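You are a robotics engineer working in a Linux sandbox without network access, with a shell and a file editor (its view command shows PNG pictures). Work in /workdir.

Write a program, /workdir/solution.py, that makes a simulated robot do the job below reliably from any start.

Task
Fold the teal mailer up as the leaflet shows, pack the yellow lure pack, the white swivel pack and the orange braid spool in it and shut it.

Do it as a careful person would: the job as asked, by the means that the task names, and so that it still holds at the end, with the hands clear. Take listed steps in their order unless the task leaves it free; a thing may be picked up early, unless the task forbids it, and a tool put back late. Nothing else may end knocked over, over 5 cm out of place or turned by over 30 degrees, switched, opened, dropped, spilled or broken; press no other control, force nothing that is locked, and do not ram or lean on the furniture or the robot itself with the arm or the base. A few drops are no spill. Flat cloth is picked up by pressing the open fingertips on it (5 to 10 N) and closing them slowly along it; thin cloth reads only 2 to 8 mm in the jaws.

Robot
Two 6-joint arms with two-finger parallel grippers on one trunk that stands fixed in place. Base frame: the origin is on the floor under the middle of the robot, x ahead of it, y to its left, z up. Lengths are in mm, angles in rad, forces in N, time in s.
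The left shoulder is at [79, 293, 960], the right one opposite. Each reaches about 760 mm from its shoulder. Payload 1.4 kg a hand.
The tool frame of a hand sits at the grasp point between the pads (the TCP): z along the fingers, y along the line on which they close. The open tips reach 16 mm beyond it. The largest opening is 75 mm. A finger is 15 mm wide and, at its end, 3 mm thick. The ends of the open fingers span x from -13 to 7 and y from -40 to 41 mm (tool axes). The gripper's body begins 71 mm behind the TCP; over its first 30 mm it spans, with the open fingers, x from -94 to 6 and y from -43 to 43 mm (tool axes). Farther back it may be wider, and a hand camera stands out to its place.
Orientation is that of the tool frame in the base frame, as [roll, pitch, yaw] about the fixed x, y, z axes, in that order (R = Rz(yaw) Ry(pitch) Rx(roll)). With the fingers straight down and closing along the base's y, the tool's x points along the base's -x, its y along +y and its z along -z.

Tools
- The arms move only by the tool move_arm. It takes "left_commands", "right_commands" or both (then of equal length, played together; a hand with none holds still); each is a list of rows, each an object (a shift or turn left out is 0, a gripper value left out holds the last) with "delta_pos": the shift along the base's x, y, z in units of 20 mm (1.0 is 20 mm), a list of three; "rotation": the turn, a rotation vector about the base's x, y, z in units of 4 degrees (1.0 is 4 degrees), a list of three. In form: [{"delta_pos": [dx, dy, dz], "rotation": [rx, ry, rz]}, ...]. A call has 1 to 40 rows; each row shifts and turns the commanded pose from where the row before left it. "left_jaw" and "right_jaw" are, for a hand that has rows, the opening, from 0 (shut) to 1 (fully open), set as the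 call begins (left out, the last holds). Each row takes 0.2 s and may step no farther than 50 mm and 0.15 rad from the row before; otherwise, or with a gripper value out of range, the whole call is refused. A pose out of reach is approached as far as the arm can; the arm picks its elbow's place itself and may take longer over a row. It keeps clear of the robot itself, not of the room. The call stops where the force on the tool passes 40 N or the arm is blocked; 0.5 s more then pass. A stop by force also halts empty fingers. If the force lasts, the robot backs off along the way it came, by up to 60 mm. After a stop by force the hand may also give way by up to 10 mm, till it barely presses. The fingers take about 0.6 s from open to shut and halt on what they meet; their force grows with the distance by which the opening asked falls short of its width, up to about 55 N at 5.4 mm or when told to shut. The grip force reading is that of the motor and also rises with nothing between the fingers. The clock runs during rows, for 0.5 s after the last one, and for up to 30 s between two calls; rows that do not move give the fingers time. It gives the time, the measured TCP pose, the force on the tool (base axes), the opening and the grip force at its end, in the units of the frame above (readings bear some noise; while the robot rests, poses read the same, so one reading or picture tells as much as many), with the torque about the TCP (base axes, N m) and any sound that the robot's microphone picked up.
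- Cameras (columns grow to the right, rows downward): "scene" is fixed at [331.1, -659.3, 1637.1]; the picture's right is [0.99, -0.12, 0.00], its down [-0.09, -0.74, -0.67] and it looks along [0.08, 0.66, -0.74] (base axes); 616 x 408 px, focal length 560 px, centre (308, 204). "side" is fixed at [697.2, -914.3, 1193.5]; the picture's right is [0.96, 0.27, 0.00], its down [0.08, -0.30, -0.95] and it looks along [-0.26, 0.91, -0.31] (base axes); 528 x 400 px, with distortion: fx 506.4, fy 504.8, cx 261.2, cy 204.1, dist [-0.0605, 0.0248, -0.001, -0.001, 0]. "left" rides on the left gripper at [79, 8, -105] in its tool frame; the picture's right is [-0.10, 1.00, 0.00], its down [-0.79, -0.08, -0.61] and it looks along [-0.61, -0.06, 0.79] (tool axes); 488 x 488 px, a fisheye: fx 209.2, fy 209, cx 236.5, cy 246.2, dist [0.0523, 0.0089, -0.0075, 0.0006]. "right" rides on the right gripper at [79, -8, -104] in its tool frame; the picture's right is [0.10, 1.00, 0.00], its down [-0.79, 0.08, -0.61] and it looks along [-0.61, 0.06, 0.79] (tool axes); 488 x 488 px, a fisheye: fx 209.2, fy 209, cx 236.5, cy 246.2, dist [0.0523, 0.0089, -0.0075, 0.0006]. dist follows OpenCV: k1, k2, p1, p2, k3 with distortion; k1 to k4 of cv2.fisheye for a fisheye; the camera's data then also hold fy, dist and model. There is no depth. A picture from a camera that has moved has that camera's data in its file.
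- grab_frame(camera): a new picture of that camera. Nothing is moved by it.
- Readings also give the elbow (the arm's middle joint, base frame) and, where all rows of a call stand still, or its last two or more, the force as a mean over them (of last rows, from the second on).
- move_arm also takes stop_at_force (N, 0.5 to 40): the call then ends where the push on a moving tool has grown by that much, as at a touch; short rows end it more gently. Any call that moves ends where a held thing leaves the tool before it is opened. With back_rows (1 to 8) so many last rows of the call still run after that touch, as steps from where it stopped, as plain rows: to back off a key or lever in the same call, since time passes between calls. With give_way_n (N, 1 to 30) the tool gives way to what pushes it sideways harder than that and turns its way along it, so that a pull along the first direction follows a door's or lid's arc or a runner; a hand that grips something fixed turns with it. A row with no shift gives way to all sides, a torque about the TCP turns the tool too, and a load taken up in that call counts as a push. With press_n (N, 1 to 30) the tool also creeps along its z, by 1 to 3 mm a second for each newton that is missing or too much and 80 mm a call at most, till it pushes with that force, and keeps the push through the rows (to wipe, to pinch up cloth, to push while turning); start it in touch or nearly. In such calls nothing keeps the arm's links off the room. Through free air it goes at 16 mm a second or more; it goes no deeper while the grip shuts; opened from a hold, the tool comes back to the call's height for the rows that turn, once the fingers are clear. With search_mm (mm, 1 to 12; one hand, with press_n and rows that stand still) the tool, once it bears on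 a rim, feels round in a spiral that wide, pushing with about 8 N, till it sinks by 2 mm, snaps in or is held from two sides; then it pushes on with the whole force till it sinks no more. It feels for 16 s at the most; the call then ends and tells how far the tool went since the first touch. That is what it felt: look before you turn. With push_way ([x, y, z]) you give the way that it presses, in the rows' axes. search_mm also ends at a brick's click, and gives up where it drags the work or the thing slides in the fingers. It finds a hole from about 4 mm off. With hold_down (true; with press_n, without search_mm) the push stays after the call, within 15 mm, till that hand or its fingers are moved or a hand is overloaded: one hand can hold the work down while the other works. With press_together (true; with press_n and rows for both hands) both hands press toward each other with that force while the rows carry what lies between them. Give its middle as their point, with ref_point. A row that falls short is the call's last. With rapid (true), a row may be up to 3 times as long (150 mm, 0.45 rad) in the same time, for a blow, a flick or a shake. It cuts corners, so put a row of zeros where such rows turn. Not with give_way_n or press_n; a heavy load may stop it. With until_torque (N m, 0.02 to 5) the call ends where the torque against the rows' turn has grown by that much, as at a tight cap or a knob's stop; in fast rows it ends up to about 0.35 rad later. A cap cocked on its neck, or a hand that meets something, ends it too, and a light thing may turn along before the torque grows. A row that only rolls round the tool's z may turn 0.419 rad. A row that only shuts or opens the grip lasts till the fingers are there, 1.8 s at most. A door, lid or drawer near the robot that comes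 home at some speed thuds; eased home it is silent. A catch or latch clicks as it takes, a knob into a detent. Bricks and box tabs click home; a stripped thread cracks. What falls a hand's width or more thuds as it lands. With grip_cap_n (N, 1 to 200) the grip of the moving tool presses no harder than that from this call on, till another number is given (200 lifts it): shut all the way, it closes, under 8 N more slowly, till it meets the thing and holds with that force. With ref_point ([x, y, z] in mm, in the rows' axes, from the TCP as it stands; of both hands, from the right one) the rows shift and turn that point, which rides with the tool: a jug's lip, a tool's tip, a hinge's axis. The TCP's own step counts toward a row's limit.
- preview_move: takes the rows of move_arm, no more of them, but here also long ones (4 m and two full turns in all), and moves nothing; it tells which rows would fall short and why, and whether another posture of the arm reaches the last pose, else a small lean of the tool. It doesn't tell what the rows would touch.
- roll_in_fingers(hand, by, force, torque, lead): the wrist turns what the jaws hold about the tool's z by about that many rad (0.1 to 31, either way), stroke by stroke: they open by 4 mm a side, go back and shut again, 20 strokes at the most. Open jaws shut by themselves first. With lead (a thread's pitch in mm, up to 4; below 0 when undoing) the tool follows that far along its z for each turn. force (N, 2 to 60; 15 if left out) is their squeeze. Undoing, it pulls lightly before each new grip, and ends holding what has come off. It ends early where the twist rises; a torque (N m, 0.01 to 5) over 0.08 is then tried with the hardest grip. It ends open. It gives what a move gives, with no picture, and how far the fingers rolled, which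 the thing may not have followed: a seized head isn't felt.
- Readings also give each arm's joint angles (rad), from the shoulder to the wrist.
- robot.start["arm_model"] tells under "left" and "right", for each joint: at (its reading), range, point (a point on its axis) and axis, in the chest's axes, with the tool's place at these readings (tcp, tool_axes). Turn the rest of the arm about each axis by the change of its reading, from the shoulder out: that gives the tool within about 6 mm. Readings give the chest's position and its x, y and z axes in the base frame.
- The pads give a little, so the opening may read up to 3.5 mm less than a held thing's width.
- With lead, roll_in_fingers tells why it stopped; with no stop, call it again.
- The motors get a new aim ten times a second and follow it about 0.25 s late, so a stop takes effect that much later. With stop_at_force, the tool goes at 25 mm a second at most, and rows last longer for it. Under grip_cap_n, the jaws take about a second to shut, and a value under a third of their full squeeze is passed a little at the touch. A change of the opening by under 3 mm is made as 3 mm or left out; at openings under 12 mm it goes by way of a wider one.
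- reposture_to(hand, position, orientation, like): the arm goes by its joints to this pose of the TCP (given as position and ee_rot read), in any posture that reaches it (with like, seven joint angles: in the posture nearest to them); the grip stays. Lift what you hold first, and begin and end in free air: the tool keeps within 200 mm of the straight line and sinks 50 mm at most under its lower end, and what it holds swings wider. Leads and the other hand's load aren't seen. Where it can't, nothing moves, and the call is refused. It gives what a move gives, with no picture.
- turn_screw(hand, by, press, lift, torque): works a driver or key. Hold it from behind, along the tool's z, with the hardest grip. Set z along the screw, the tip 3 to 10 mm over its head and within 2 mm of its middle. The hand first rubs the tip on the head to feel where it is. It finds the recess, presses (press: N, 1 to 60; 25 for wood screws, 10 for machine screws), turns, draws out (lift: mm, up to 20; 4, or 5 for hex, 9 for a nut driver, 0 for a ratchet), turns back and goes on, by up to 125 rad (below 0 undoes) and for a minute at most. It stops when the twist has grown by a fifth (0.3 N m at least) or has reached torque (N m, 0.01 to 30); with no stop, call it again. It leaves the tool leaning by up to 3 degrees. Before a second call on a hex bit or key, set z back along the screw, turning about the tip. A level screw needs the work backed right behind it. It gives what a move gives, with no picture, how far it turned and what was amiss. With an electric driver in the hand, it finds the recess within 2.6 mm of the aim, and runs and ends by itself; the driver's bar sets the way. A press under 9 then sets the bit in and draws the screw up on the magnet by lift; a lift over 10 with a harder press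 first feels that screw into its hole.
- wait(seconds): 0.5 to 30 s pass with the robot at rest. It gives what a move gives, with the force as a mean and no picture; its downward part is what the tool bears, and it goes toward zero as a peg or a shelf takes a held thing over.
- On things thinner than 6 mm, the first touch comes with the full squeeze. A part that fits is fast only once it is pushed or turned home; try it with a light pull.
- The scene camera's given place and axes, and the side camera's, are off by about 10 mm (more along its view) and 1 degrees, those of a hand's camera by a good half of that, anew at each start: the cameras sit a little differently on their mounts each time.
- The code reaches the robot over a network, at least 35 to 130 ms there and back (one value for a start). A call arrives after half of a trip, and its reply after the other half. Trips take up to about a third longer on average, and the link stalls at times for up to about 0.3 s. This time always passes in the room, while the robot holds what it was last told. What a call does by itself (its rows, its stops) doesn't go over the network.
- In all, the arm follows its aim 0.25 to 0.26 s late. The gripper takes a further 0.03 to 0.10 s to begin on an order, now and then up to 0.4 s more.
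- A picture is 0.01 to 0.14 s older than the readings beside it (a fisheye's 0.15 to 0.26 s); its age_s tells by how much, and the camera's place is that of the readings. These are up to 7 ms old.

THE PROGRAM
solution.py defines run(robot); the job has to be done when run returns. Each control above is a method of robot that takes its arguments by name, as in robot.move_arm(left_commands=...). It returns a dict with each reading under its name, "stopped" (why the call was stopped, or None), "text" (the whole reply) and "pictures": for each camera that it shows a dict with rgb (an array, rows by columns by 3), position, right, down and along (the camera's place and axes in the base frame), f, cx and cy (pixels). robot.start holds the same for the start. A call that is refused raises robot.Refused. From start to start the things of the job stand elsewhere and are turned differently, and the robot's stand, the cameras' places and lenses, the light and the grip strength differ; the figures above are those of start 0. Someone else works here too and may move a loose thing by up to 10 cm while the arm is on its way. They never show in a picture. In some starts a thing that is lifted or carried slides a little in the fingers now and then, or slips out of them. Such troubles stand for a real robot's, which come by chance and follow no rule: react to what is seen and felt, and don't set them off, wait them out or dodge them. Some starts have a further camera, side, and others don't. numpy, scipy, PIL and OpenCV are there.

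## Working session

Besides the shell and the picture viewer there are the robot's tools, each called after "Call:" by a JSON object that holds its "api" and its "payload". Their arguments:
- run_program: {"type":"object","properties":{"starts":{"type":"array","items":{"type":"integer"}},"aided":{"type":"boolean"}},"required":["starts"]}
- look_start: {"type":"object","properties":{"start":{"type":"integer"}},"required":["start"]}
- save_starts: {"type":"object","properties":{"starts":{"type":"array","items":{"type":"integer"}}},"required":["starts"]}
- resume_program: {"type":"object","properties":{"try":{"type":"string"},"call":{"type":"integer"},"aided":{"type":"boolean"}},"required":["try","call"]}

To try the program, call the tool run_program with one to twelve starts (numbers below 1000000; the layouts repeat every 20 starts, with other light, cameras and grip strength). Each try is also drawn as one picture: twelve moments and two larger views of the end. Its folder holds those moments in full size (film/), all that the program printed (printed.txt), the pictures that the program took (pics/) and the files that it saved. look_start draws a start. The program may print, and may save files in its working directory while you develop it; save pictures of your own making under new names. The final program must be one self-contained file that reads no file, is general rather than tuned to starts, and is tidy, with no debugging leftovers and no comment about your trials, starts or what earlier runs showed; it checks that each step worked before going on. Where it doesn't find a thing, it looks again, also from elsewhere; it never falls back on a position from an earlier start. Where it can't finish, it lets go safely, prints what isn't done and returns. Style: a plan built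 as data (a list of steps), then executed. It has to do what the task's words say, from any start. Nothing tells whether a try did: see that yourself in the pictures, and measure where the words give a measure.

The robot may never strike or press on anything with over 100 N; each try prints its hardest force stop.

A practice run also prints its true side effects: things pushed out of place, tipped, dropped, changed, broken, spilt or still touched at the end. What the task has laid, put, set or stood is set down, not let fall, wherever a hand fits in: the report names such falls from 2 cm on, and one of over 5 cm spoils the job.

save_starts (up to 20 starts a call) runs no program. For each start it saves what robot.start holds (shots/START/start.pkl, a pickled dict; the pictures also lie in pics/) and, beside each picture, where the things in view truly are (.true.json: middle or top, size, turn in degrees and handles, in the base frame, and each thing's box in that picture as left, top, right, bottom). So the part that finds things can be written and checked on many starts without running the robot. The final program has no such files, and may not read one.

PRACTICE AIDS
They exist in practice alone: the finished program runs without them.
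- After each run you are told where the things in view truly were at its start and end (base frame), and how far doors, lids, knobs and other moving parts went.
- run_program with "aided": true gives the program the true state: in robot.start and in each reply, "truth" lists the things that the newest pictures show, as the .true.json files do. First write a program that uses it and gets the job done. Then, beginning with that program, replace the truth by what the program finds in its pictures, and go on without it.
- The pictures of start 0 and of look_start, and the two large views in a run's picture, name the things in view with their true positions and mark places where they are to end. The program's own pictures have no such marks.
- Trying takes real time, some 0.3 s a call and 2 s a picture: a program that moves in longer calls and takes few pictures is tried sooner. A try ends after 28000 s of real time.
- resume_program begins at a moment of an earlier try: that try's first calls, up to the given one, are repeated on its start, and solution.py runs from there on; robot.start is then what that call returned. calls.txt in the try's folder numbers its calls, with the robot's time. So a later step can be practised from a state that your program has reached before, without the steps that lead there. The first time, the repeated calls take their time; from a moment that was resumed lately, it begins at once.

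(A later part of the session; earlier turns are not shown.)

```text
truly, parts that move: teal mailer front wall turns from 90 (shut) to 0 (open) degrees: 0 at the start, 0 to 139.6 on the way, 89.2 at the end; teal mailer right front ear turns from 90 (shut) to 0 (open) degrees: -0 at the start, -9.8 to 133.4 on the way, 89.5 at the end; teal mailer right outer wall turns from 90 (shut) to 0 (open) degrees: -0 at the start, -0 to 90.4 on the way, 89.5 at the end; teal mailer right wall top turns from 90 (shut) to 0 (open) degrees: 0 at the start, -0.1 to 98.1 on the way, 90.6 at the end; teal mailer left front ear turns from 90 (shut) to 0 (open) degrees: -0 at the start, -9.8 to 141.1 on the way, 89.5 at the end; teal mailer right inner wall turns from 90 (shut) to 0 (open) degrees: 0 at the start, -0.1 to 110.7 on the way, 88.7 at the end; teal mailer back wall turns from 90 (shut) to 0 (open) degrees: -0 at the start, -0.1 to 159.5 on the way, 91.3 at the end; teal mailer right back ear turns from 90 (shut) to 0 (open) degrees: 0 at the start, -73.5 to 131.4 on the way, 89.5 at the end
The mailer is packed and shut.

start 222: the program ran to its end; ended at 1611 s after 979 calls; force stops 0; side effects: none; picture: runs/101_start222/film.png
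truly, at the start (base frame, mm): teal mailer middle [328.0, 175.0, 741.0], turned -83.0 degrees; yellow lure pack middle [484.0, -202.0, 762.0], turned -102.0 degrees; teal mailer inside top [332.0, 176.0, 743.0], turned -83.0 degrees; white swivel pack middle [345.0, -183.0, 761.0], turned -102.0 degrees; orange braid spool middle [422.0, -168.0, 761.0], turned -102.0 degrees; teal mailer right outer wall middle [344.0, 54.0, 741.0], turned to -0.0 degrees (shut 90.0, open 0.0); teal mailer right front ear middle [262.0, 52.0, 741.0], turned to -0.0 degrees (shut 90.0, open 0.0); teal mailer front wall middle [246.0, 165.0, 741.0], turned to -0.0 degrees (shut 90.0, open 0.0); teal mailer right wall top middle [348.0, 22.0, 741.0], turned to 0.0 degrees (shut 90.0, open 0.0); order board middle [418.0, -188.0, 746.0], turned -102.0 degrees; teal mailer right back ear middle [424.0, 73.0, 741.0], turned to 0.0 degrees (shut 90.0, open 0.0); teal mailer back wall middle [411.0, 186.0, 741.0], turned to -0.0 degrees (shut 90.0, open 0.0); teal mailer right inner wall middle [352.0, -10.0, 741.0], turned to 0.0 degrees (shut 90.0, open 0.0); teal mailer left front ear middle [233.0, 278.0, 741.0], turned to -0.0 degrees (shut 90.0, open 0.0); teal mailer left outer wall middle [313.0, 297.0, 741.0], turned to -0.0 degrees (shut 90.0, open 0.0); teal mailer right lid wing middle [505.0, 94.0, 741.0], turned to 0.0 degrees (shut 90.0, open 0.0)
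truly, at the end (base frame, mm): teal mailer middle [421.0, 89.0, 741.0], turned -177.0 degrees; yellow lure pack middle [412.0, 56.0, 753.0], turned -177.0 degrees; teal mailer inside top [422.0, 85.0, 743.0], turned -177.0 degrees; white swivel pack middle [387.0, 100.0, 752.0], turned -176.0 degrees; orange braid spool middle [454.0, 109.0, 752.0], turned 170.0 degrees; order board middle [418.0, -188.0, 746.0], turned -102.0 degrees; teal mailer front wall middle [418.0, 144.0, 770.0], turned to 89.2 degrees (shut 90.0, open 0.0); teal mailer right front ear middle [330.0, 115.0, 769.0], turned to 89.5 degrees (shut 90.0, open 0.0); teal mailer tuck flap middle [418.0, 141.0, 769.0], turned to 88.3 degrees (shut 90.0, open 0.0); teal mailer right wall top middle [331.0, 84.0, 800.0], turned to 86.5 degrees (shut 90.0, open 0.0); teal mailer right lid wing middle [342.0, 84.0, 776.0], turned to 95.1 degrees (shut 90.0, open 0.0); teal mailer right outer wall middle [328.0, 84.0, 771.0], turned to 89.5 degrees (shut 90.0, open 0.0); teal mailer right inner wall middle [335.0, 84.0, 771.0], turned to 92.8 degrees (shut 90.0, open 0.0); teal mailer lid middle [421.0, 89.0, 797.0], turned to 91.3 degrees (shut 90.0, open 0.0); teal mailer right back ear middle [333.0, 54.0, 769.0], turned to 89.5 degrees (shut 90.0, open 0.0); teal mailer left front ear middle [510.0, 125.0, 769.0], turned to 89.5 degrees (shut 90.0, open 0.0)
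truly, parts that move: teal mailer right outer wall turns from 90 (shut) to 0 (open) degrees: -0 at the start, -0.3 to 90.4 on the way, 89.5 at the end; teal mailer right front ear turns from 90 (shut) to 0 (open) degrees: -0 at the start, -10.1 to 136.4 on the way, 89.5 at the end; teal mailer front wall turns from 90 (shut) to 0 (open) degrees: -0 at the start, -0 to 139.7 on the way, 89.2 at the end; teal mailer right wall top turns from 90 (shut) to 0 (open) degrees: 0 at the start, 0 to 95.1 on the way, 86.5 at the end; teal mailer right back ear turns from 90 (shut) to 0 (open) degrees: 0 at the start, -70.2 to 128.6 on the way, 89.5 at the end; teal mailer back wall turns from 90 (shut) to 0 (open) degrees: -0 at the start, -0.1 to 158.4 on the way, 91.2 at the end; teal mailer right inner wall turns from 90 (shut) to 0 (open) degrees: 0 at the start, 0 to 109.5 on the way, 92.8 at the end; teal mailer left front ear turns from 90 (shut) to 0 (open) degrees: -0 at the start, -10.1 to 145.4 on the way, 89.5 at the end
The mailer is packed and shut.

start 223: the program ran to its end; ended at 1581 s after 999 calls; force stops 0; side effects: none; picture: runs/101_start223/film.png
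truly, at the start (base frame, mm): teal mailer middle [395.0, 191.0, 741.0], turned -107.0 degrees; yellow lure pack middle [460.0, -189.0, 762.0], turned -89.0 degrees; teal mailer inside top [399.0, 189.0, 743.0], turned -107.0 degrees; white swivel pack middle [320.0, -201.0, 761.0], turned -89.0 degrees; orange braid spool middle [391.0, -170.0, 761.0], turned -89.0 degrees; order board middle [392.0, -190.0, 746.0], turned -89.0 degrees; teal mailer right front ear middle [284.0, 106.0, 741.0], turned to -0.0 degrees (shut 90.0, open 0.0); teal mailer right outer wall middle [360.0, 73.0, 741.0], turned to -0.0 degrees (shut 90.0, open 0.0); teal mailer right wall top middle [350.0, 42.0, 741.0], turned to 0.0 degrees (shut 90.0, open 0.0); teal mailer front wall middle [316.0, 215.0, 741.0], turned to 0.0 degrees (shut 90.0, open 0.0); teal mailer right inner wall middle [341.0, 12.0, 741.0], turned to 0.0 degrees (shut 90.0, open 0.0); teal mailer right back ear middle [440.0, 58.0, 741.0], turned to 0.0 degrees (shut 90.0, open 0.0); teal mailer back wall middle [475.0, 166.0, 741.0], turned to -0.0 degrees (shut 90.0, open 0.0); teal mailer left front ear middle [351.0, 323.0, 741.0], turned to -0.0 degrees (shut 90.0, open 0.0); teal mailer left outer wall middle [431.0, 308.0, 741.0], turned to -0.0 degrees (shut 90.0, open 0.0); teal mailer right lid wing middle [523.0, 44.0, 741.0], turned to 0.0 degrees (shut 90.0, open 0.0)
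truly, at the end (base frame, mm): teal mailer middle [426.0, 78.0, 741.0], turned -177.0 degrees; yellow lure pack middle [419.0, 43.0, 753.0], turned -177.0 degrees; teal mailer inside top [426.0, 74.0, 743.0], turned -177.0 degrees; white swivel pack middle [389.0, 91.0, 752.0], turned -177.0 degrees; orange braid spool middle [458.0, 92.0, 752.0], turned -177.0 degrees; order board middle [392.0, -190.0, 746.0], turned -89.0 degrees; teal mailer front wall middle [423.0, 132.0, 770.0], turned to 89.1 degrees (shut 90.0, open 0.0); teal mailer tuck flap middle [424.0, 129.0, 769.0], turned to 88.3 degrees (shut 90.0, open 0.0); teal mailer right front ear middle [335.0, 104.0, 769.0], turned to 89.5 degrees (shut 90.0, open 0.0); teal mailer right wall top middle [336.0, 73.0, 800.0], turned to 88.2 degrees (shut 90.0, open 0.0); teal mailer right lid wing middle [347.0, 73.0, 776.0], turned to 95.9 degrees (shut 90.0, open 0.0); teal mailer right outer wall middle [333.0, 73.0, 771.0], turned to 89.5 degrees (shut 90.0, open 0.0); teal mailer right inner wall middle [340.0, 73.0, 771.0], turned to 91.1 degrees (shut 90.0, open 0.0); teal mailer lid middle [426.0, 77.0, 797.0], turned to 91.2 degrees (shut 90.0, open 0.0); teal mailer left front ear middle [515.0, 113.0, 769.0], turned to 89.5 degrees (shut 90.0, open 0.0); teal mailer right back ear middle [338.0, 43.0, 769.0], turned to 89.5 degrees (shut 90.0, open 0.0)
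truly, parts that move: teal mailer right front ear turns from 90 (shut) to 0 (open) degrees: -0 at the start, -16.2 to 139.2 on the way, 89.5 at the end; teal mailer right outer wall turns from 90 (shut) to 0 (open) degrees: -0 at the start, -0.1 to 90.4 on the way, 89.5 at the end; teal mailer right wall top turns from 90 (shut) to 0 (open) degrees: 0 at the start, 0 to 98 on the way, 88.2 at the end; teal mailer front wall turns from 90 (shut) to 0 (open) degrees: 0 at the start, 0 to 142.2 on the way, 89.1 at the end; teal mailer right inner wall turns from 90 (shut) to 0 (open) degrees: 0 at the start, 0 to 110.1 on the way, 91.1 at the end; teal mailer right back ear turns from 90 (shut) to 0 (open) degrees: 0 at the start, -71.9 to 131.5 on the way, 89.5 at the end; teal mailer back wall turns from 90 (shut) to 0 (open) degrees: -0 at the start, -0.1 to 158.9 on the way, 91.3 at the end; teal mailer left front ear turns from 90 (shut) to 0 (open) degrees: -0 at the start, -16.2 to 145.5 on the way, 89.5 at the end
Trouble trying to pack the white swivel pack: the arm was stopped: the arm would meet the robot's body.
The mailer is packed and shut.

start 224: the program ran to its end; ended at 1609 s after 1002 calls; force stops 0; side effects: none; picture: runs/101_start224/film.png
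truly, at the start (base frame, mm): teal mailer middle [342.0, 175.0, 741.0], turned -94.0 degrees; yellow lure pack middle [467.0, -178.0, 762.0], turned -77.0 degrees; teal mailer inside top [346.0, 175.0, 743.0], turned -94.0 degrees; white swivel pack middle [333.0, -219.0, 761.0], turned -77.0 degrees; orange braid spool middle [396.0, -174.0, 761.0], turned -77.0 degrees; teal mailer right outer wall middle [334.0, 53.0, 741.0], turned to -0.0 degrees (shut 90.0, open 0.0); teal mailer right front ear middle [253.0, 67.0, 741.0], turned to -0.0 degrees (shut 90.0, open 0.0); teal mailer front wall middle [259.0, 180.0, 741.0], turned to 0.0 degrees (shut 90.0, open 0.0); teal mailer right wall top middle [332.0, 20.0, 741.0], turned to 0.0 degrees (shut 90.0, open 0.0); teal mailer right back ear middle [416.0, 56.0, 741.0], turned to 0.0 degrees (shut 90.0, open 0.0); teal mailer back wall middle [425.0, 170.0, 741.0], turned to -0.0 degrees (shut 90.0, open 0.0); teal mailer right inner wall middle [330.0, -11.0, 741.0], turned to 0.0 degrees (shut 90.0, open 0.0); teal mailer left front ear middle [267.0, 293.0, 741.0], turned to -0.0 degrees (shut 90.0, open 0.0); teal mailer left outer wall middle [349.0, 297.0, 741.0], turned to -0.0 degrees (shut 90.0, open 0.0); teal mailer right lid wing middle [500.0, 62.0, 741.0], turned to 0.0 degrees (shut 90.0, open 0.0); teal mailer lid middle [506.0, 165.0, 741.0], turned to -0.0 degrees (shut 90.0, open 0.0)
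truly, at the end (base frame, mm): teal mailer middle [428.0, 87.0, 741.0], turned -177.0 degrees; yellow lure pack middle [422.0, 52.0, 753.0], turned -177.0 degrees; teal mailer inside top [428.0, 83.0, 743.0], turned -177.0 degrees; white swivel pack middle [392.0, 101.0, 752.0], turned -176.0 degrees; orange braid spool middle [458.0, 99.0, 752.0], turned -167.0 degrees; order board middle [401.0, -193.0, 746.0], turned -77.0 degrees; teal mailer front wall middle [425.0, 141.0, 770.0], turned to 89.1 degrees (shut 90.0, open 0.0); teal mailer tuck flap middle [425.0, 138.0, 775.0], turned to 91.5 degrees (shut 90.0, open 0.0); teal mailer right front ear middle [337.0, 112.0, 769.0], turned to 89.5 degrees (shut 90.0, open 0.0); teal mailer right wall top middle [338.0, 82.0, 800.0], turned to 85.6 degrees (shut 90.0, open 0.0); teal mailer right lid wing middle [349.0, 83.0, 779.0], turned to 96.4 degrees (shut 90.0, open 0.0); teal mailer right outer wall middle [335.0, 82.0, 771.0], turned to 89.5 degrees (shut 90.0, open 0.0); teal mailer right inner wall middle [342.0, 82.0, 772.0], turned to 93.6 degrees (shut 90.0, open 0.0); teal mailer lid middle [428.0, 86.0, 800.0], turned to 88.0 degrees (shut 90.0, open 0.0); teal mailer right back ear middle [340.0, 52.0, 769.0], turned to 89.5 degrees (shut 90.0, open 0.0); teal mailer left front ear middle [517.0, 122.0, 769.0], turned to 89.5 degrees (shut 90.0, open 0.0)
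truly, parts that move: teal mailer right outer wall turns from 90 (shut) to 0 (open) degrees: -0 at the start, -0 to 90.4 on the way, 89.5 at the end; teal mailer right front ear turns from 90 (shut) to 0 (open) degrees: -0 at the start, -8.2 to 136.1 on the way, 89.5 at the end; teal mailer front wall turns from 90 (shut) to 0 (open) degrees: 0 at the start, 0 to 138.8 on the way, 89.1 at the end; teal mailer right wall top turns from 90 (shut) to 0 (open) degrees: 0 at the start, -0.1 to 93.7 on the way, 85.6 at the end; teal mailer right back ear turns from 90 (shut) to 0 (open) degrees: 0 at the start, -71.9 to 129.7 on the way, 89.5 at the end; teal mailer back wall turns from 90 (shut) to 0 (open) degrees: -0 at the start, -0.2 to 158.9 on the way, 91.3 at the end; teal mailer right inner wall turns from 90 (shut) to 0 (open) degrees: 0 at the start, 0 to 109.9 on the way, 93.6 at the end; teal mailer left front ear turns from 90 (shut) to 0 (open) degrees: -0 at the start, -8.2 to 145.6 on the way, 89.5 at the end
Not yet done: bend the tuck's edge up.
Not yet done: bend the tuck's edge up.
The mailer is packed and shut.

start 225: the program ran to its end; ended at 1515 s after 956 calls; force stops 0; side effects: none; picture: runs/101_start225/film.png
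truly, at the start (base frame, mm): teal mailer middle [382.0, 134.0, 741.0], turned -77.0 degrees; yellow lure pack middle [496.0, -172.0, 762.0], turned -82.0 degrees; teal mailer inside top [386.0, 135.0, 743.0], turned -77.0 degrees; white swivel pack middle [359.0, -201.0, 761.0], turned -82.0 degrees; orange braid spool middle [426.0, -161.0, 761.0], turned -82.0 degrees; teal mailer front wall middle [301.0, 116.0, 741.0], turned to 0.0 degrees (shut 90.0, open 0.0); teal mailer right front ear middle [327.0, 5.0, 741.0], turned to -0.0 degrees (shut 90.0, open 0.0); teal mailer left front ear middle [277.0, 227.0, 741.0], turned to -0.0 degrees (shut 90.0, open 0.0); teal mailer right outer wall middle [409.0, 14.0, 741.0], turned to -0.0 degrees (shut 90.0, open 0.0); teal mailer left outer wall middle [355.0, 253.0, 741.0], turned to -0.0 degrees (shut 90.0, open 0.0); teal mailer right wall top middle [416.0, -17.0, 741.0], turned to 0.0 degrees (shut 90.0, open 0.0); teal mailer back wall middle [463.0, 152.0, 741.0], turned to -0.0 degrees (shut 90.0, open 0.0); teal mailer right back ear middle [486.0, 41.0, 741.0], turned to 0.0 degrees (shut 90.0, open 0.0); teal mailer left wall top middle [348.0, 285.0, 741.0], turned to 0.0 degrees (shut 90.0, open 0.0); teal mailer right inner wall middle [423.0, -48.0, 741.0], turned to 0.0 degrees (shut 90.0, open 0.0); teal mailer left back ear middle [437.0, 262.0, 741.0], turned to 0.0 degrees (shut 90.0, open 0.0)
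truly, at the end (base frame, mm): teal mailer middle [403.0, 77.0, 741.0], turned -179.0 degrees; yellow lure pack middle [394.0, 43.0, 753.0], turned -179.0 degrees; teal mailer inside top [403.0, 73.0, 743.0], turned -179.0 degrees; white swivel pack middle [367.0, 92.0, 752.0], turned -178.0 degrees; orange braid spool middle [434.0, 92.0, 752.0], turned -172.0 degrees; order board middle [429.0, -181.0, 746.0], turned -82.0 degrees; teal mailer front wall middle [402.0, 132.0, 770.0], turned to 89.1 degrees (shut 90.0, open 0.0); teal mailer right front ear middle [312.0, 107.0, 769.0], turned to 89.5 degrees (shut 90.0, open 0.0); teal mailer tuck flap middle [402.0, 129.0, 769.0], turned to 88.4 degrees (shut 90.0, open 0.0); teal mailer right wall top middle [313.0, 76.0, 799.0], turned to 91.0 degrees (shut 90.0, open 0.0); teal mailer right lid wing middle [323.0, 76.0, 776.0], turned to 94.5 degrees (shut 90.0, open 0.0); teal mailer right outer wall middle [309.0, 76.0, 771.0], turned to 89.5 degrees (shut 90.0, open 0.0); teal mailer right inner wall middle [316.0, 76.0, 771.0], turned to 88.3 degrees (shut 90.0, open 0.0); teal mailer lid middle [403.0, 77.0, 797.0], turned to 91.2 degrees (shut 90.0, open 0.0); teal mailer back wall middle [404.0, 24.0, 771.0], turned to 91.3 degrees (shut 90.0, open 0.0); teal mailer right back ear middle [313.0, 46.0, 769.0], turned to 89.5 degrees (shut 90.0, open 0.0)
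truly, parts that move: teal mailer front wall turns from 90 (shut) to 0 (open) degrees: 0 at the start, 0 to 140.8 on the way, 89.1 at the end; teal mailer right front ear turns from 90 (shut) to 0 (open) degrees: -0 at the start, -12.5 to 139.8 on the way, 89.5 at the end; teal mailer left front ear turns from 90 (shut) to 0 (open) degrees: -0 at the start, -12.5 to 142.1 on the way, 89.5 at the end; teal mailer right outer wall turns from 90 (shut) to 0 (open) degrees: -0 at the start, -0.4 to 90.4 on the way, 89.5 at the end; teal mailer left outer wall turns from 90 (shut) to 0 (open) degrees: -0 at the start, -0.2 to 90.4 on the way, 89.5 at the end; teal mailer right wall top turns from 90 (shut) to 0 (open) degrees: 0 at the start, 0 to 96.8 on the way, 91 at the end; teal mailer back wall turns from 90 (shut) to 0 (open) degrees: -0 at the start, -0 to 159.1 on the way, 91.3 at the end; teal mailer right back ear turns from 90 (shut) to 0 (open) degrees: 0 at the start, -72.5 to 130.2 on the way, 89.5 at the end
The mailer is packed and shut.

start 226: the program ran to its end; ended at 1624 s after 1008 calls; force stops 0; side effects: none; picture: runs/101_start226/film.png
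truly, at the start (base frame, mm): teal mailer middle [366.0, 112.0, 741.0], turned -84.0 degrees; yellow lure pack middle [487.0, -172.0, 762.0], turned -80.0 degrees; teal mailer inside top [370.0, 113.0, 743.0], turned -84.0 degrees; white swivel pack middle [351.0, -207.0, 761.0], turned -80.0 degrees; orange braid spool middle [416.0, -165.0, 761.0], turned -80.0 degrees; order board middle [420.0, -184.0, 746.0], turned -80.0 degrees; teal mailer right inner wall middle [387.0, -73.0, 741.0], turned to 0.0 degrees (shut 90.0, open 0.0); teal mailer right wall top middle [384.0, -42.0, 741.0], turned to 0.0 degrees (shut 90.0, open 0.0); teal mailer front wall middle [284.0, 103.0, 741.0], turned to 0.0 degrees (shut 90.0, open 0.0); teal mailer right front ear middle [298.0, -10.0, 741.0], turned to -0.0 degrees (shut 90.0, open 0.0); teal mailer right outer wall middle [380.0, -9.0, 741.0], turned to -0.0 degrees (shut 90.0, open 0.0); teal mailer left front ear middle [272.0, 216.0, 741.0], turned to -0.0 degrees (shut 90.0, open 0.0); teal mailer right back ear middle [460.0, 9.0, 741.0], turned to 0.0 degrees (shut 90.0, open 0.0); teal mailer left outer wall middle [353.0, 234.0, 741.0], turned to -0.0 degrees (shut 90.0, open 0.0); teal mailer back wall middle [449.0, 122.0, 741.0], turned to -0.0 degrees (shut 90.0, open 0.0); teal mailer left wall top middle [349.0, 266.0, 741.0], turned to 0.0 degrees (shut 90.0, open 0.0)
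truly, at the end (base frame, mm): teal mailer middle [420.0, 79.0, 741.0], turned -178.0 degrees; yellow lure pack middle [412.0, 45.0, 753.0], turned -178.0 degrees; teal mailer inside top [420.0, 75.0, 743.0], turned -178.0 degrees; white swivel pack middle [381.0, 93.0, 752.0], turned -178.0 degrees; orange braid spool middle [448.0, 96.0, 752.0], turned -171.0 degrees; order board middle [420.0, -184.0, 746.0], turned -80.0 degrees; teal mailer front wall middle [418.0, 134.0, 770.0], turned to 89.1 degrees (shut 90.0, open 0.0); teal mailer right front ear middle [328.0, 106.0, 769.0], turned to 89.5 degrees (shut 90.0, open 0.0); teal mailer tuck flap middle [418.0, 131.0, 769.0], turned to 88.3 degrees (shut 90.0, open 0.0); teal mailer right wall top middle [330.0, 76.0, 800.0], turned to 88.9 degrees (shut 90.0, open 0.0); teal mailer right lid wing middle [339.0, 75.0, 776.0], turned to 93.1 degrees (shut 90.0, open 0.0); teal mailer right outer wall middle [326.0, 76.0, 771.0], turned to 89.5 degrees (shut 90.0, open 0.0); teal mailer right inner wall middle [333.0, 76.0, 771.0], turned to 90.4 degrees (shut 90.0, open 0.0); teal mailer lid middle [420.0, 79.0, 797.0], turned to 91.2 degrees (shut 90.0, open 0.0); teal mailer right back ear middle [331.0, 46.0, 769.0], turned to 89.5 degrees (shut 90.0, open 0.0); teal mailer back wall middle [422.0, 26.0, 771.0], turned to 91.3 degrees (shut 90.0, open 0.0)
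truly, parts that move: teal mailer right inner wall turns from 90 (shut) to 0 (open) degrees: 0 at the start, 0 to 108.7 on the way, 90.4 at the end; teal mailer right wall top turns from 90 (shut) to 0 (open) degrees: 0 at the start, 0 to 99.4 on the way, 88.9 at the end; teal mailer front wall turns from 90 (shut) to 0 (open) degrees: 0 at the start, 0 to 141.9 on the way, 89.1 at the end; teal mailer right front ear turns from 90 (shut) to 0 (open) degrees: -0 at the start, -14.8 to 139.9 on the way, 89.5 at the end; teal mailer right outer wall turns from 90 (shut) to 0 (open) degrees: -0 at the start, -0.6 to 90.4 on the way, 89.5 at the end; teal mailer left front ear turns from 90 (shut) to 0 (open) degrees: -0 at the start, -14.8 to 143.4 on the way, 89.5 at the end; teal mailer right back ear turns from 90 (shut) to 0 (open) degrees: 0 at the start, -69.9 to 135.7 on the way, 89.5 at the end; teal mailer left outer wall turns from 90 (shut) to 0 (open) degrees: -0 at the start, -0.1 to 90.4 on the way, 89.5 at the end
Not yet done: bend the tuck's edge up.
The mailer is packed and shut.

start 227: the program ran to its end; ended at 1647 s after 1036 calls; force stops 0; side effects: none; picture: runs/101_start227/film.png
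truly, at the start (base frame, mm): teal mailer middle [384.0, 162.0, 741.0], turned -79.0 degrees; yellow lure pack middle [497.0, -206.0, 762.0], turned -102.0 degrees; teal mailer inside top [388.0, 162.0, 743.0], turned -79.0 degrees; white swivel pack middle [358.0, -187.0, 761.0], turned -102.0 degrees; orange braid spool middle [435.0, -172.0, 761.0], turned -102.0 degrees; teal mailer front wall middle [303.0, 145.0, 741.0], turned to 0.0 degrees (shut 90.0, open 0.0); teal mailer left outer wall middle [360.0, 282.0, 741.0], turned to -0.0 degrees (shut 90.0, open 0.0); teal mailer left front ear middle [281.0, 257.0, 741.0], turned to -0.0 degrees (shut 90.0, open 0.0); teal mailer back wall middle [465.0, 178.0, 741.0], turned to -0.0 degrees (shut 90.0, open 0.0); teal mailer left wall top middle [353.0, 314.0, 741.0], turned to 0.0 degrees (shut 90.0, open 0.0); teal mailer left back ear middle [442.0, 289.0, 741.0], turned to 0.0 degrees (shut 90.0, open 0.0); teal mailer right outer wall middle [408.0, 42.0, 741.0], turned to -0.0 degrees (shut 90.0, open 0.0); teal mailer right front ear middle [326.0, 34.0, 741.0], turned to -0.0 degrees (shut 90.0, open 0.0); teal mailer left inner wall middle [347.0, 345.0, 741.0], turned to 0.0 degrees (shut 90.0, open 0.0); teal mailer right back ear middle [486.0, 66.0, 741.0], turned to 0.0 degrees (shut 90.0, open 0.0); teal mailer right wall top middle [414.0, 10.0, 741.0], turned to 0.0 degrees (shut 90.0, open 0.0)
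truly, at the end (base frame, mm): teal mailer middle [437.0, 77.0, 741.0], turned -177.0 degrees; yellow lure pack middle [425.0, 42.0, 753.0], turned -176.0 degrees; teal mailer inside top [437.0, 73.0, 743.0], turned -177.0 degrees; white swivel pack middle [401.0, 89.0, 752.0], turned -175.0 degrees; orange braid spool middle [466.0, 93.0, 752.0], turned 168.0 degrees; order board middle [431.0, -192.0, 746.0], turned -102.0 degrees; teal mailer front wall middle [434.0, 131.0, 770.0], turned to 89.1 degrees (shut 90.0, open 0.0); teal mailer tuck flap middle [434.0, 128.0, 769.0], turned to 88.3 degrees (shut 90.0, open 0.0); teal mailer right front ear middle [345.0, 102.0, 769.0], turned to 89.5 degrees (shut 90.0, open 0.0); teal mailer right wall top middle [347.0, 71.0, 800.0], turned to 80.6 degrees (shut 90.0, open 0.0); teal mailer right lid wing middle [357.0, 71.0, 776.0], turned to 95.5 degrees (shut 90.0, open 0.0); teal mailer right inner wall middle [351.0, 72.0, 772.0], turned to 98.6 degrees (shut 90.0, open 0.0); teal mailer right outer wall middle [344.0, 71.0, 771.0], turned to 89.6 degrees (shut 90.0, open 0.0); teal mailer lid middle [437.0, 76.0, 797.0], turned to 91.2 degrees (shut 90.0, open 0.0); teal mailer right back ear middle [349.0, 42.0, 769.0], turned to 89.5 degrees (shut 90.0, open 0.0); teal mailer back wall middle [440.0, 23.0, 771.0], turned to 91.3 degrees (shut 90.0, open 0.0)
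truly, parts that move: teal mailer front wall turns from 90 (shut) to 0 (open) degrees: 0 at the start, 0 to 137.3 on the way, 89.1 at the end; teal mailer left outer wall turns from 90 (shut) to 0 (open) degrees: -0 at the start, -0.1 to 90.4 on the way, 89.6 at the end; teal mailer left front ear turns from 90 (shut) to 0 (open) degrees: -0 at the start, -5.2 to 137.9 on the way, 89.5 at the end; teal mailer back wall turns from 90 (shut) to 0 (open) degrees: -0 at the start, -0.1 to 158.9 on the way, 91.3 at the end; teal mailer left wall top turns from 90 (shut) to 0 (open) degrees: 0 at the start, 0 to 99.4 on the way, 81.9 at the end; teal mailer left back ear turns from 90 (shut) to 0 (open) degrees: 0 at the start, -71.7 to 127.2 on the way, 89.5 at the end; teal mailer right outer wall turns from 90 (shut) to 0 (open) degrees: -0 at the start, -0.5 to 90.4 on the way, 89.6 at the end; teal mailer right front ear turns from 90 (shut) to 0 (open) degrees: -0 at the start, -5.2 to 136.8 on the way, 89.5 at the end
Not yet done: raise the back wall.
The mailer is packed and shut.

start 228: the program ran to its end; ended at 1591 s after 994 calls; force stops 0; side effects: none; picture: runs/101_start228/film.png
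truly, at the start (base frame, mm): teal mailer middle [347.0, 160.0, 741.0], turned -90.0 degrees; yellow lure pack middle [494.0, -190.0, 762.0], turned -89.0 degrees; teal mailer inside top [351.0, 160.0, 743.0], turned -90.0 degrees; white swivel pack middle [354.0, -203.0, 761.0], turned -89.0 degrees; orange braid spool middle [426.0, -172.0, 761.0], turned -89.0 degrees; teal mailer right front ear middle [266.0, 46.0, 741.0], turned to -0.0 degrees (shut 90.0, open 0.0); teal mailer front wall middle [264.0, 160.0, 741.0], turned to 0.0 degrees (shut 90.0, open 0.0); teal mailer right outer wall middle [348.0, 37.0, 741.0], turned to -0.0 degrees (shut 90.0, open 0.0); teal mailer right wall top middle [348.0, 5.0, 741.0], turned to 0.0 degrees (shut 90.0, open 0.0); teal mailer right inner wall middle [348.0, -27.0, 741.0], turned to 0.0 degrees (shut 90.0, open 0.0); teal mailer right back ear middle [429.0, 47.0, 741.0], turned to 0.0 degrees (shut 90.0, open 0.0); teal mailer left front ear middle [265.0, 273.0, 741.0], turned to -0.0 degrees (shut 90.0, open 0.0); teal mailer back wall middle [430.0, 160.0, 741.0], turned to -0.0 degrees (shut 90.0, open 0.0); teal mailer left outer wall middle [346.0, 283.0, 741.0], turned to -0.0 degrees (shut 90.0, open 0.0); teal mailer left wall top middle [346.0, 315.0, 741.0], turned to 0.0 degrees (shut 90.0, open 0.0); teal mailer left back ear middle [428.0, 274.0, 741.0], turned to 0.0 degrees (shut 90.0, open 0.0)
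truly, at the end (base frame, mm): teal mailer middle [421.0, 81.0, 741.0], turned 179.0 degrees; yellow lure pack middle [416.0, 47.0, 753.0], turned 179.0 degrees; teal mailer inside top [421.0, 77.0, 743.0], turned 179.0 degrees; white swivel pack middle [385.0, 97.0, 752.0], turned 180.0 degrees; orange braid spool middle [453.0, 92.0, 752.0], turned 176.0 degrees; order board middle [426.0, -192.0, 746.0], turned -89.0 degrees; teal mailer right front ear middle [331.0, 113.0, 769.0], turned to 89.5 degrees (shut 90.0, open 0.0); teal mailer front wall middle [422.0, 136.0, 770.0], turned to 89.1 degrees (shut 90.0, open 0.0); teal mailer tuck flap middle [422.0, 133.0, 769.0], turned to 88.3 degrees (shut 90.0, open 0.0); teal mailer right wall top middle [331.0, 83.0, 799.0], turned to 92.2 degrees (shut 90.0, open 0.0); teal mailer right lid wing middle [341.0, 82.0, 776.0], turned to 94.8 degrees (shut 90.0, open 0.0); teal mailer right outer wall middle [328.0, 83.0, 771.0], turned to 89.5 degrees (shut 90.0, open 0.0); teal mailer right inner wall middle [335.0, 83.0, 771.0], turned to 87.1 degrees (shut 90.0, open 0.0); teal mailer lid middle [421.0, 81.0, 797.0], turned to 91.2 degrees (shut 90.0, open 0.0); teal mailer back wall middle [420.0, 28.0, 771.0], turned to 91.3 degrees (shut 90.0, open 0.0); teal mailer right back ear middle [330.0, 53.0, 769.0], turned to 89.5 degrees (shut 90.0, open 0.0)
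truly, parts that move: teal mailer right front ear turns from 90 (shut) to 0 (open) degrees: -0 at the start, -12.2 to 140.2 on the way, 89.5 at the end; teal mailer front wall turns from 90 (shut) to 0 (open) degrees: 0 at the start, 0 to 140.7 on the way, 89.1 at the end; teal mailer right outer wall turns from 90 (shut) to 0 (open) degrees: -0 at the start, -0.9 to 90.4 on the way, 89.5 at the end; teal mailer right wall top turns from 90 (shut) to 0 (open) degrees: 0 at the start, -0.1 to 98.6 on the way, 92.2 at the end; teal mailer right inner wall turns from 90 (shut) to 0 (open) degrees: 0 at the start, 0 to 110.4 on the way, 87.1 at the end; teal mailer right back ear turns from 90 (shut) to 0 (open) degrees: 0 at the start, -73.5 to 133.7 on the way, 89.5 at the end; teal mailer left front ear turns from 90 (shut) to 0 (open) degrees: -0 at the start, -12.2 to 141 on the way, 89.5 at the end; teal mailer back wall turns from 90 (shut) to 0 (open) degrees: -0 at the start, -0 to 159.5 on the way, 91.3 at the end
The mailer is packed and shut.
```

```bash
cd /workdir && cmp solution.py tmp/built_b.py && echo same && wc -l solution.py && ls runs | tail -15 && python dev/lint.py
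```

```text
same
2251 solution.py
096_start213
097_start213
098_start213
099_start213
100_start213
101_start220
101_start221
101_start222
101_start223
101_start224
101_start225
101_start226
101_start227
101_start228
101_start233
unused ['__init__', 'run']
undefined []
attrs never read []
[(1010, 'def without_print(image):'), (1037, 'patches = np.uint8(from_above(without_print(colour) * view.free) > 0.6)'), (1044, 'image = without_print(colour * ramp(brightness / bright, 0.4, 0.9))'), (1055, 'fit = shape.fit(view, image if top_only else without_print(colour), place, {}, s'), (1064, 'image = without_print(colour_of(name, view)[0])'), (2238, 'print(f"Not yet done: {step.text}.")'), (2240, 'print(f"Trouble trying to {step.text}: {trouble}.")'), (2250, 'print("The hands are not clear.")'), (2251, 'print("Not done: " + "; ".join(step.text for step in plan) + "." if plan else "T')]
long []
```

View /workdir/runs/101_start224/film.png

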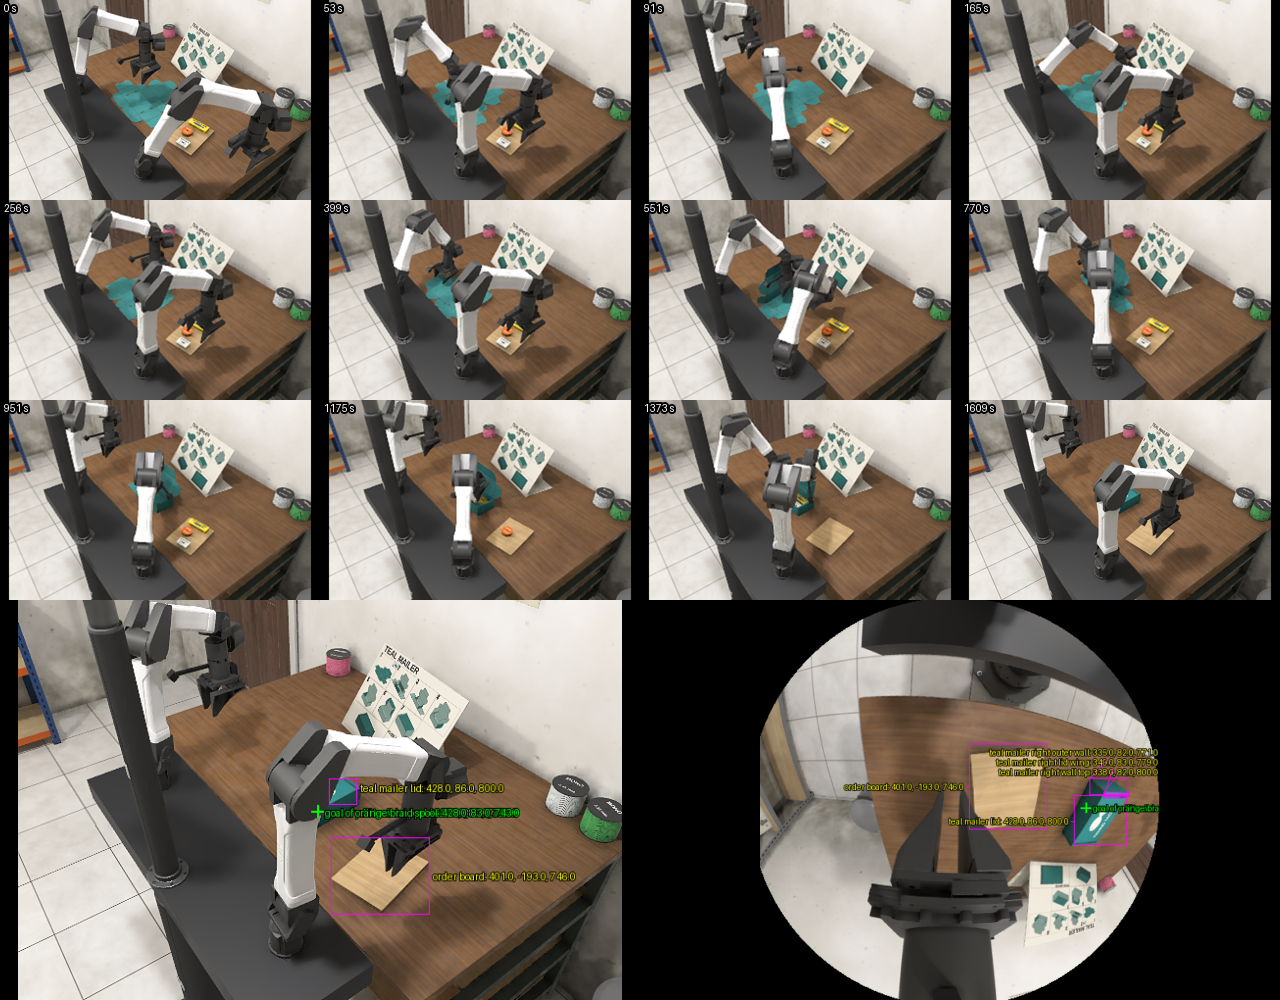

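Call:
{"api": "run_program", "payload": {"starts": [229,230,231,232,234,235,236,237,238,239], "aided": false}}

```text
start 229: the program ran to its end; ended at 1589 s after 987 calls; force stops 0; side effects: none; picture: runs/102_start229/film.png
truly, at the start (base frame, mm): teal mailer middle [339.0, 125.0, 741.0], turned -93.0 degrees; yellow lure pack middle [477.0, -197.0, 762.0], turned -101.0 degrees; teal mailer inside top [343.0, 124.0, 743.0], turned -93.0 degrees; white swivel pack middle [338.0, -179.0, 761.0], turned -101.0 degrees; orange braid spool middle [414.0, -164.0, 761.0], turned -101.0 degrees; teal mailer front wall middle [256.0, 129.0, 741.0], turned to 0.0 degrees (shut 90.0, open 0.0); teal mailer right front ear middle [252.0, 15.0, 741.0], turned to -0.0 degrees (shut 90.0, open 0.0); teal mailer right outer wall middle [333.0, 2.0, 741.0], turned to -0.0 degrees (shut 90.0, open 0.0); order board middle [410.0, -183.0, 746.0], turned -101.0 degrees; teal mailer right inner wall middle [330.0, -62.0, 741.0], turned to 0.0 degrees (shut 90.0, open 0.0); teal mailer left front ear middle [263.0, 242.0, 741.0], turned to -0.0 degrees (shut 90.0, open 0.0); teal mailer right wall top middle [331.0, -30.0, 741.0], turned to 0.0 degrees (shut 90.0, open 0.0); teal mailer back wall middle [422.0, 120.0, 741.0], turned to -0.0 degrees (shut 90.0, open 0.0); teal mailer left outer wall middle [345.0, 247.0, 741.0], turned to -0.0 degrees (shut 90.0, open 0.0); teal mailer right back ear middle [415.0, 7.0, 741.0], turned to 0.0 degrees (shut 90.0, open 0.0); teal mailer left wall top middle [347.0, 279.0, 741.0], turned to 0.0 degrees (shut 90.0, open 0.0)
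truly, at the end (base frame, mm): teal mailer middle [427.0, 77.0, 741.0], turned -179.0 degrees; yellow lure pack middle [415.0, 43.0, 753.0], turned -180.0 degrees; teal mailer inside top [427.0, 73.0, 743.0], turned -179.0 degrees; white swivel pack middle [392.0, 91.0, 752.0], turned -178.0 degrees; orange braid spool middle [460.0, 93.0, 752.0], turned 167.0 degrees; order board middle [410.0, -183.0, 746.0], turned -101.0 degrees; teal mailer front wall middle [427.0, 131.0, 770.0], turned to 89.1 degrees (shut 90.0, open 0.0); teal mailer right front ear middle [337.0, 107.0, 769.0], turned to 89.5 degrees (shut 90.0, open 0.0); teal mailer tuck flap middle [427.0, 128.0, 769.0], turned to 88.3 degrees (shut 90.0, open 0.0); teal mailer right wall top middle [337.0, 76.0, 800.0], turned to 89.5 degrees (shut 90.0, open 0.0); teal mailer right lid wing middle [346.0, 75.0, 776.0], turned to 93.6 degrees (shut 90.0, open 0.0); teal mailer right outer wall middle [334.0, 76.0, 771.0], turned to 89.5 degrees (shut 90.0, open 0.0); teal mailer right inner wall middle [341.0, 76.0, 771.0], turned to 89.8 degrees (shut 90.0, open 0.0); teal mailer lid middle [427.0, 76.0, 797.0], turned to 91.2 degrees (shut 90.0, open 0.0); teal mailer back wall middle [428.0, 23.0, 771.0], turned to 91.3 degrees (shut 90.0, open 0.0); teal mailer right back ear middle [337.0, 46.0, 769.0], turned to 89.5 degrees (shut 90.0, open 0.0)
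truly, parts that move: teal mailer front wall turns from 90 (shut) to 0 (open) degrees: 0 at the start, 0 to 139.7 on the way, 89.1 at the end; teal mailer right front ear turns from 90 (shut) to 0 (open) degrees: -0 at the start, -10 to 135.6 on the way, 89.5 at the end; teal mailer right outer wall turns from 90 (shut) to 0 (open) degrees: -0 at the start, -0.7 to 90.4 on the way, 89.5 at the end; teal mailer right inner wall turns from 90 (shut) to 0 (open) degrees: 0 at the start, 0 to 110.4 on the way, 89.8 at the end; teal mailer left front ear turns from 90 (shut) to 0 (open) degrees: -0 at the start, -10 to 145.4 on the way, 89.5 at the end; teal mailer right wall top turns from 90 (shut) to 0 (open) degrees: 0 at the start, 0 to 95.4 on the way, 89.5 at the end; teal mailer back wall turns from 90 (shut) to 0 (open) degrees: -0 at the start, -0.1 to 158.1 on the way, 91.3 at the end; teal mailer left outer wall turns from 90 (shut) to 0 (open) degrees: -0 at the start, -0.1 to 90.4 on the way, 89.5 at the end
The mailer is packed and shut.

start 230: the program ran to its end; ended at 1649 s after 1016 calls; force stops 0; side effects: none; picture: runs/102_start230/film.png
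truly, at the start (base frame, mm): teal mailer middle [323.0, 122.0, 741.0], turned -105.0 degrees; yellow lure pack middle [469.0, -171.0, 762.0], turned -83.0 degrees; teal mailer inside top [327.0, 121.0, 743.0], turned -105.0 degrees; white swivel pack middle [331.0, -198.0, 761.0], turned -83.0 degrees; orange braid spool middle [399.0, -159.0, 761.0], turned -83.0 degrees; order board middle [402.0, -179.0, 746.0], turned -83.0 degrees; teal mailer front wall middle [243.0, 143.0, 741.0], turned to -0.0 degrees (shut 90.0, open 0.0); teal mailer back wall middle [404.0, 101.0, 741.0], turned to -0.0 degrees (shut 90.0, open 0.0); teal mailer right outer wall middle [292.0, 4.0, 741.0], turned to -0.0 degrees (shut 90.0, open 0.0); teal mailer right front ear middle [215.0, 33.0, 741.0], turned to -0.0 degrees (shut 90.0, open 0.0); teal mailer left outer wall middle [355.0, 241.0, 741.0], turned to -0.0 degrees (shut 90.0, open 0.0); teal mailer right back ear middle [373.0, -9.0, 741.0], turned to 0.0 degrees (shut 90.0, open 0.0); teal mailer left front ear middle [273.0, 253.0, 741.0], turned to -0.0 degrees (shut 90.0, open 0.0); teal mailer right wall top middle [283.0, -27.0, 741.0], turned to 0.0 degrees (shut 90.0, open 0.0); teal mailer left back ear middle [431.0, 211.0, 741.0], turned to 0.0 degrees (shut 90.0, open 0.0); teal mailer right inner wall middle [275.0, -58.0, 741.0], turned to 0.0 degrees (shut 90.0, open 0.0)
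truly, at the end (base frame, mm): teal mailer middle [424.0, 86.0, 741.0], turned -177.0 degrees; yellow lure pack middle [415.0, 51.0, 753.0], turned -177.0 degrees; teal mailer inside top [424.0, 82.0, 743.0], turned -177.0 degrees; white swivel pack middle [388.0, 100.0, 752.0], turned -177.0 degrees; orange braid spool middle [457.0, 100.0, 752.0], turned -172.0 degrees; order board middle [402.0, -179.0, 746.0], turned -83.0 degrees; teal mailer front wall middle [421.0, 140.0, 770.0], turned to 89.1 degrees (shut 90.0, open 0.0); teal mailer tuck flap middle [421.0, 137.0, 772.0], turned to 90.1 degrees (shut 90.0, open 0.0); teal mailer right front ear middle [332.0, 111.0, 770.0], turned to 89.5 degrees (shut 90.0, open 0.0); teal mailer right wall top middle [334.0, 80.0, 800.0], turned to 87.9 degrees (shut 90.0, open 0.0); teal mailer right lid wing middle [344.0, 81.0, 778.0], turned to 96.6 degrees (shut 90.0, open 0.0); teal mailer right outer wall middle [330.0, 80.0, 771.0], turned to 89.5 degrees (shut 90.0, open 0.0); teal mailer right inner wall middle [338.0, 81.0, 771.0], turned to 91.4 degrees (shut 90.0, open 0.0); teal mailer lid middle [424.0, 86.0, 799.0], turned to 89.5 degrees (shut 90.0, open 0.0); teal mailer left front ear middle [512.0, 122.0, 770.0], turned to 89.5 degrees (shut 90.0, open 0.0); teal mailer right back ear middle [336.0, 51.0, 769.0], turned to 89.5 degrees (shut 90.0, open 0.0)
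truly, parts that move: teal mailer front wall turns from 90 (shut) to 0 (open) degrees: -0 at the start, -0.1 to 141.7 on the way, 89.1 at the end; teal mailer back wall turns from 90 (shut) to 0 (open) degrees: -0 at the start, -0.1 to 159 on the way, 91.3 at the end; teal mailer right outer wall turns from 90 (shut) to 0 (open) degrees: -0 at the start, -0.3 to 90.4 on the way, 89.5 at the end; teal mailer right front ear turns from 90 (shut) to 0 (open) degrees: -0 at the start, -14.4 to 139.8 on the way, 89.5 at the end; teal mailer left outer wall turns from 90 (shut) to 0 (open) degrees: -0 at the start, -0.1 to 90.4 on the way, 89.5 at the end; teal mailer right back ear turns from 90 (shut) to 0 (open) degrees: 0 at the start, -71.9 to 131.9 on the way, 89.5 at the end; teal mailer left front ear turns from 90 (shut) to 0 (open) degrees: -0 at the start, -14.4 to 143.9 on the way, 89.5 at the end; teal mailer right wall top turns from 90 (shut) to 0 (open) degrees: 0 at the start, -0.1 to 98.2 on the way, 87.9 at the end
Not yet done: bend the front wall's edge up.
The mailer is packed and shut.

start 231: the program ran to its end; ended at 1699 s after 1032 calls; force stops 1, the hardest at 40 N; side effects: none; picture: runs/102_start231/film.png
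truly, at the start (base frame, mm): teal mailer middle [358.0, 124.0, 741.0], turned -65.0 degrees; yellow lure pack middle [460.0, -191.0, 762.0], turned -97.0 degrees; teal mailer inside top [362.0, 126.0, 743.0], turned -65.0 degrees; white swivel pack middle [320.0, -184.0, 761.0], turned -97.0 degrees; orange braid spool middle [395.0, -163.0, 761.0], turned -97.0 degrees; order board middle [393.0, -183.0, 746.0], turned -97.0 degrees; teal mailer front wall middle [283.0, 89.0, 741.0], turned to 0.0 degrees (shut 90.0, open 0.0); teal mailer right front ear middle [333.0, -14.0, 741.0], turned to -0.0 degrees (shut 90.0, open 0.0); teal mailer left front ear middle [235.0, 192.0, 741.0], turned to -0.0 degrees (shut 90.0, open 0.0); teal mailer right outer wall middle [411.0, 14.0, 741.0], turned to -0.0 degrees (shut 90.0, open 0.0); teal mailer back wall middle [433.0, 160.0, 741.0], turned to -0.0 degrees (shut 90.0, open 0.0); teal mailer left outer wall middle [305.0, 235.0, 741.0], turned to -0.0 degrees (shut 90.0, open 0.0); teal mailer right wall top middle [424.0, -16.0, 741.0], turned to 0.0 degrees (shut 90.0, open 0.0); teal mailer left wall top middle [291.0, 264.0, 741.0], turned to 0.0 degrees (shut 90.0, open 0.0); teal mailer right back ear middle [480.0, 57.0, 741.0], turned to 0.0 degrees (shut 90.0, open 0.0); teal mailer right inner wall middle [438.0, -44.0, 741.0], turned to 0.0 degrees (shut 90.0, open 0.0)
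truly, at the end (base frame, mm): teal mailer middle [416.0, 79.0, 741.0], turned -180.0 degrees; yellow lure pack middle [406.0, 46.0, 753.0], turned -180.0 degrees; teal mailer inside top [416.0, 75.0, 743.0], turned -180.0 degrees; white swivel pack middle [381.0, 98.0, 752.0], turned 179.0 degrees; orange braid spool middle [446.0, 92.0, 752.0], turned 171.0 degrees; order board middle [393.0, -183.0, 746.0], turned -97.0 degrees; teal mailer right front ear middle [326.0, 110.0, 769.0], turned to 89.5 degrees (shut 90.0, open 0.0); teal mailer front wall middle [416.0, 134.0, 770.0], turned to 89.1 degrees (shut 90.0, open 0.0); teal mailer tuck flap middle [416.0, 131.0, 769.0], turned to 88.3 degrees (shut 90.0, open 0.0); teal mailer right wall top middle [326.0, 79.0, 800.0], turned to 89.2 degrees (shut 90.0, open 0.0); teal mailer right lid wing middle [335.0, 79.0, 776.0], turned to 93.5 degrees (shut 90.0, open 0.0); teal mailer right outer wall middle [322.0, 79.0, 771.0], turned to 89.5 degrees (shut 90.0, open 0.0); teal mailer right inner wall middle [329.0, 79.0, 771.0], turned to 90.1 degrees (shut 90.0, open 0.0); teal mailer lid middle [416.0, 79.0, 797.0], turned to 91.2 degrees (shut 90.0, open 0.0); teal mailer back wall middle [416.0, 26.0, 771.0], turned to 91.3 degrees (shut 90.0, open 0.0); teal mailer right back ear middle [326.0, 50.0, 769.0], turned to 89.5 degrees (shut 90.0, open 0.0)
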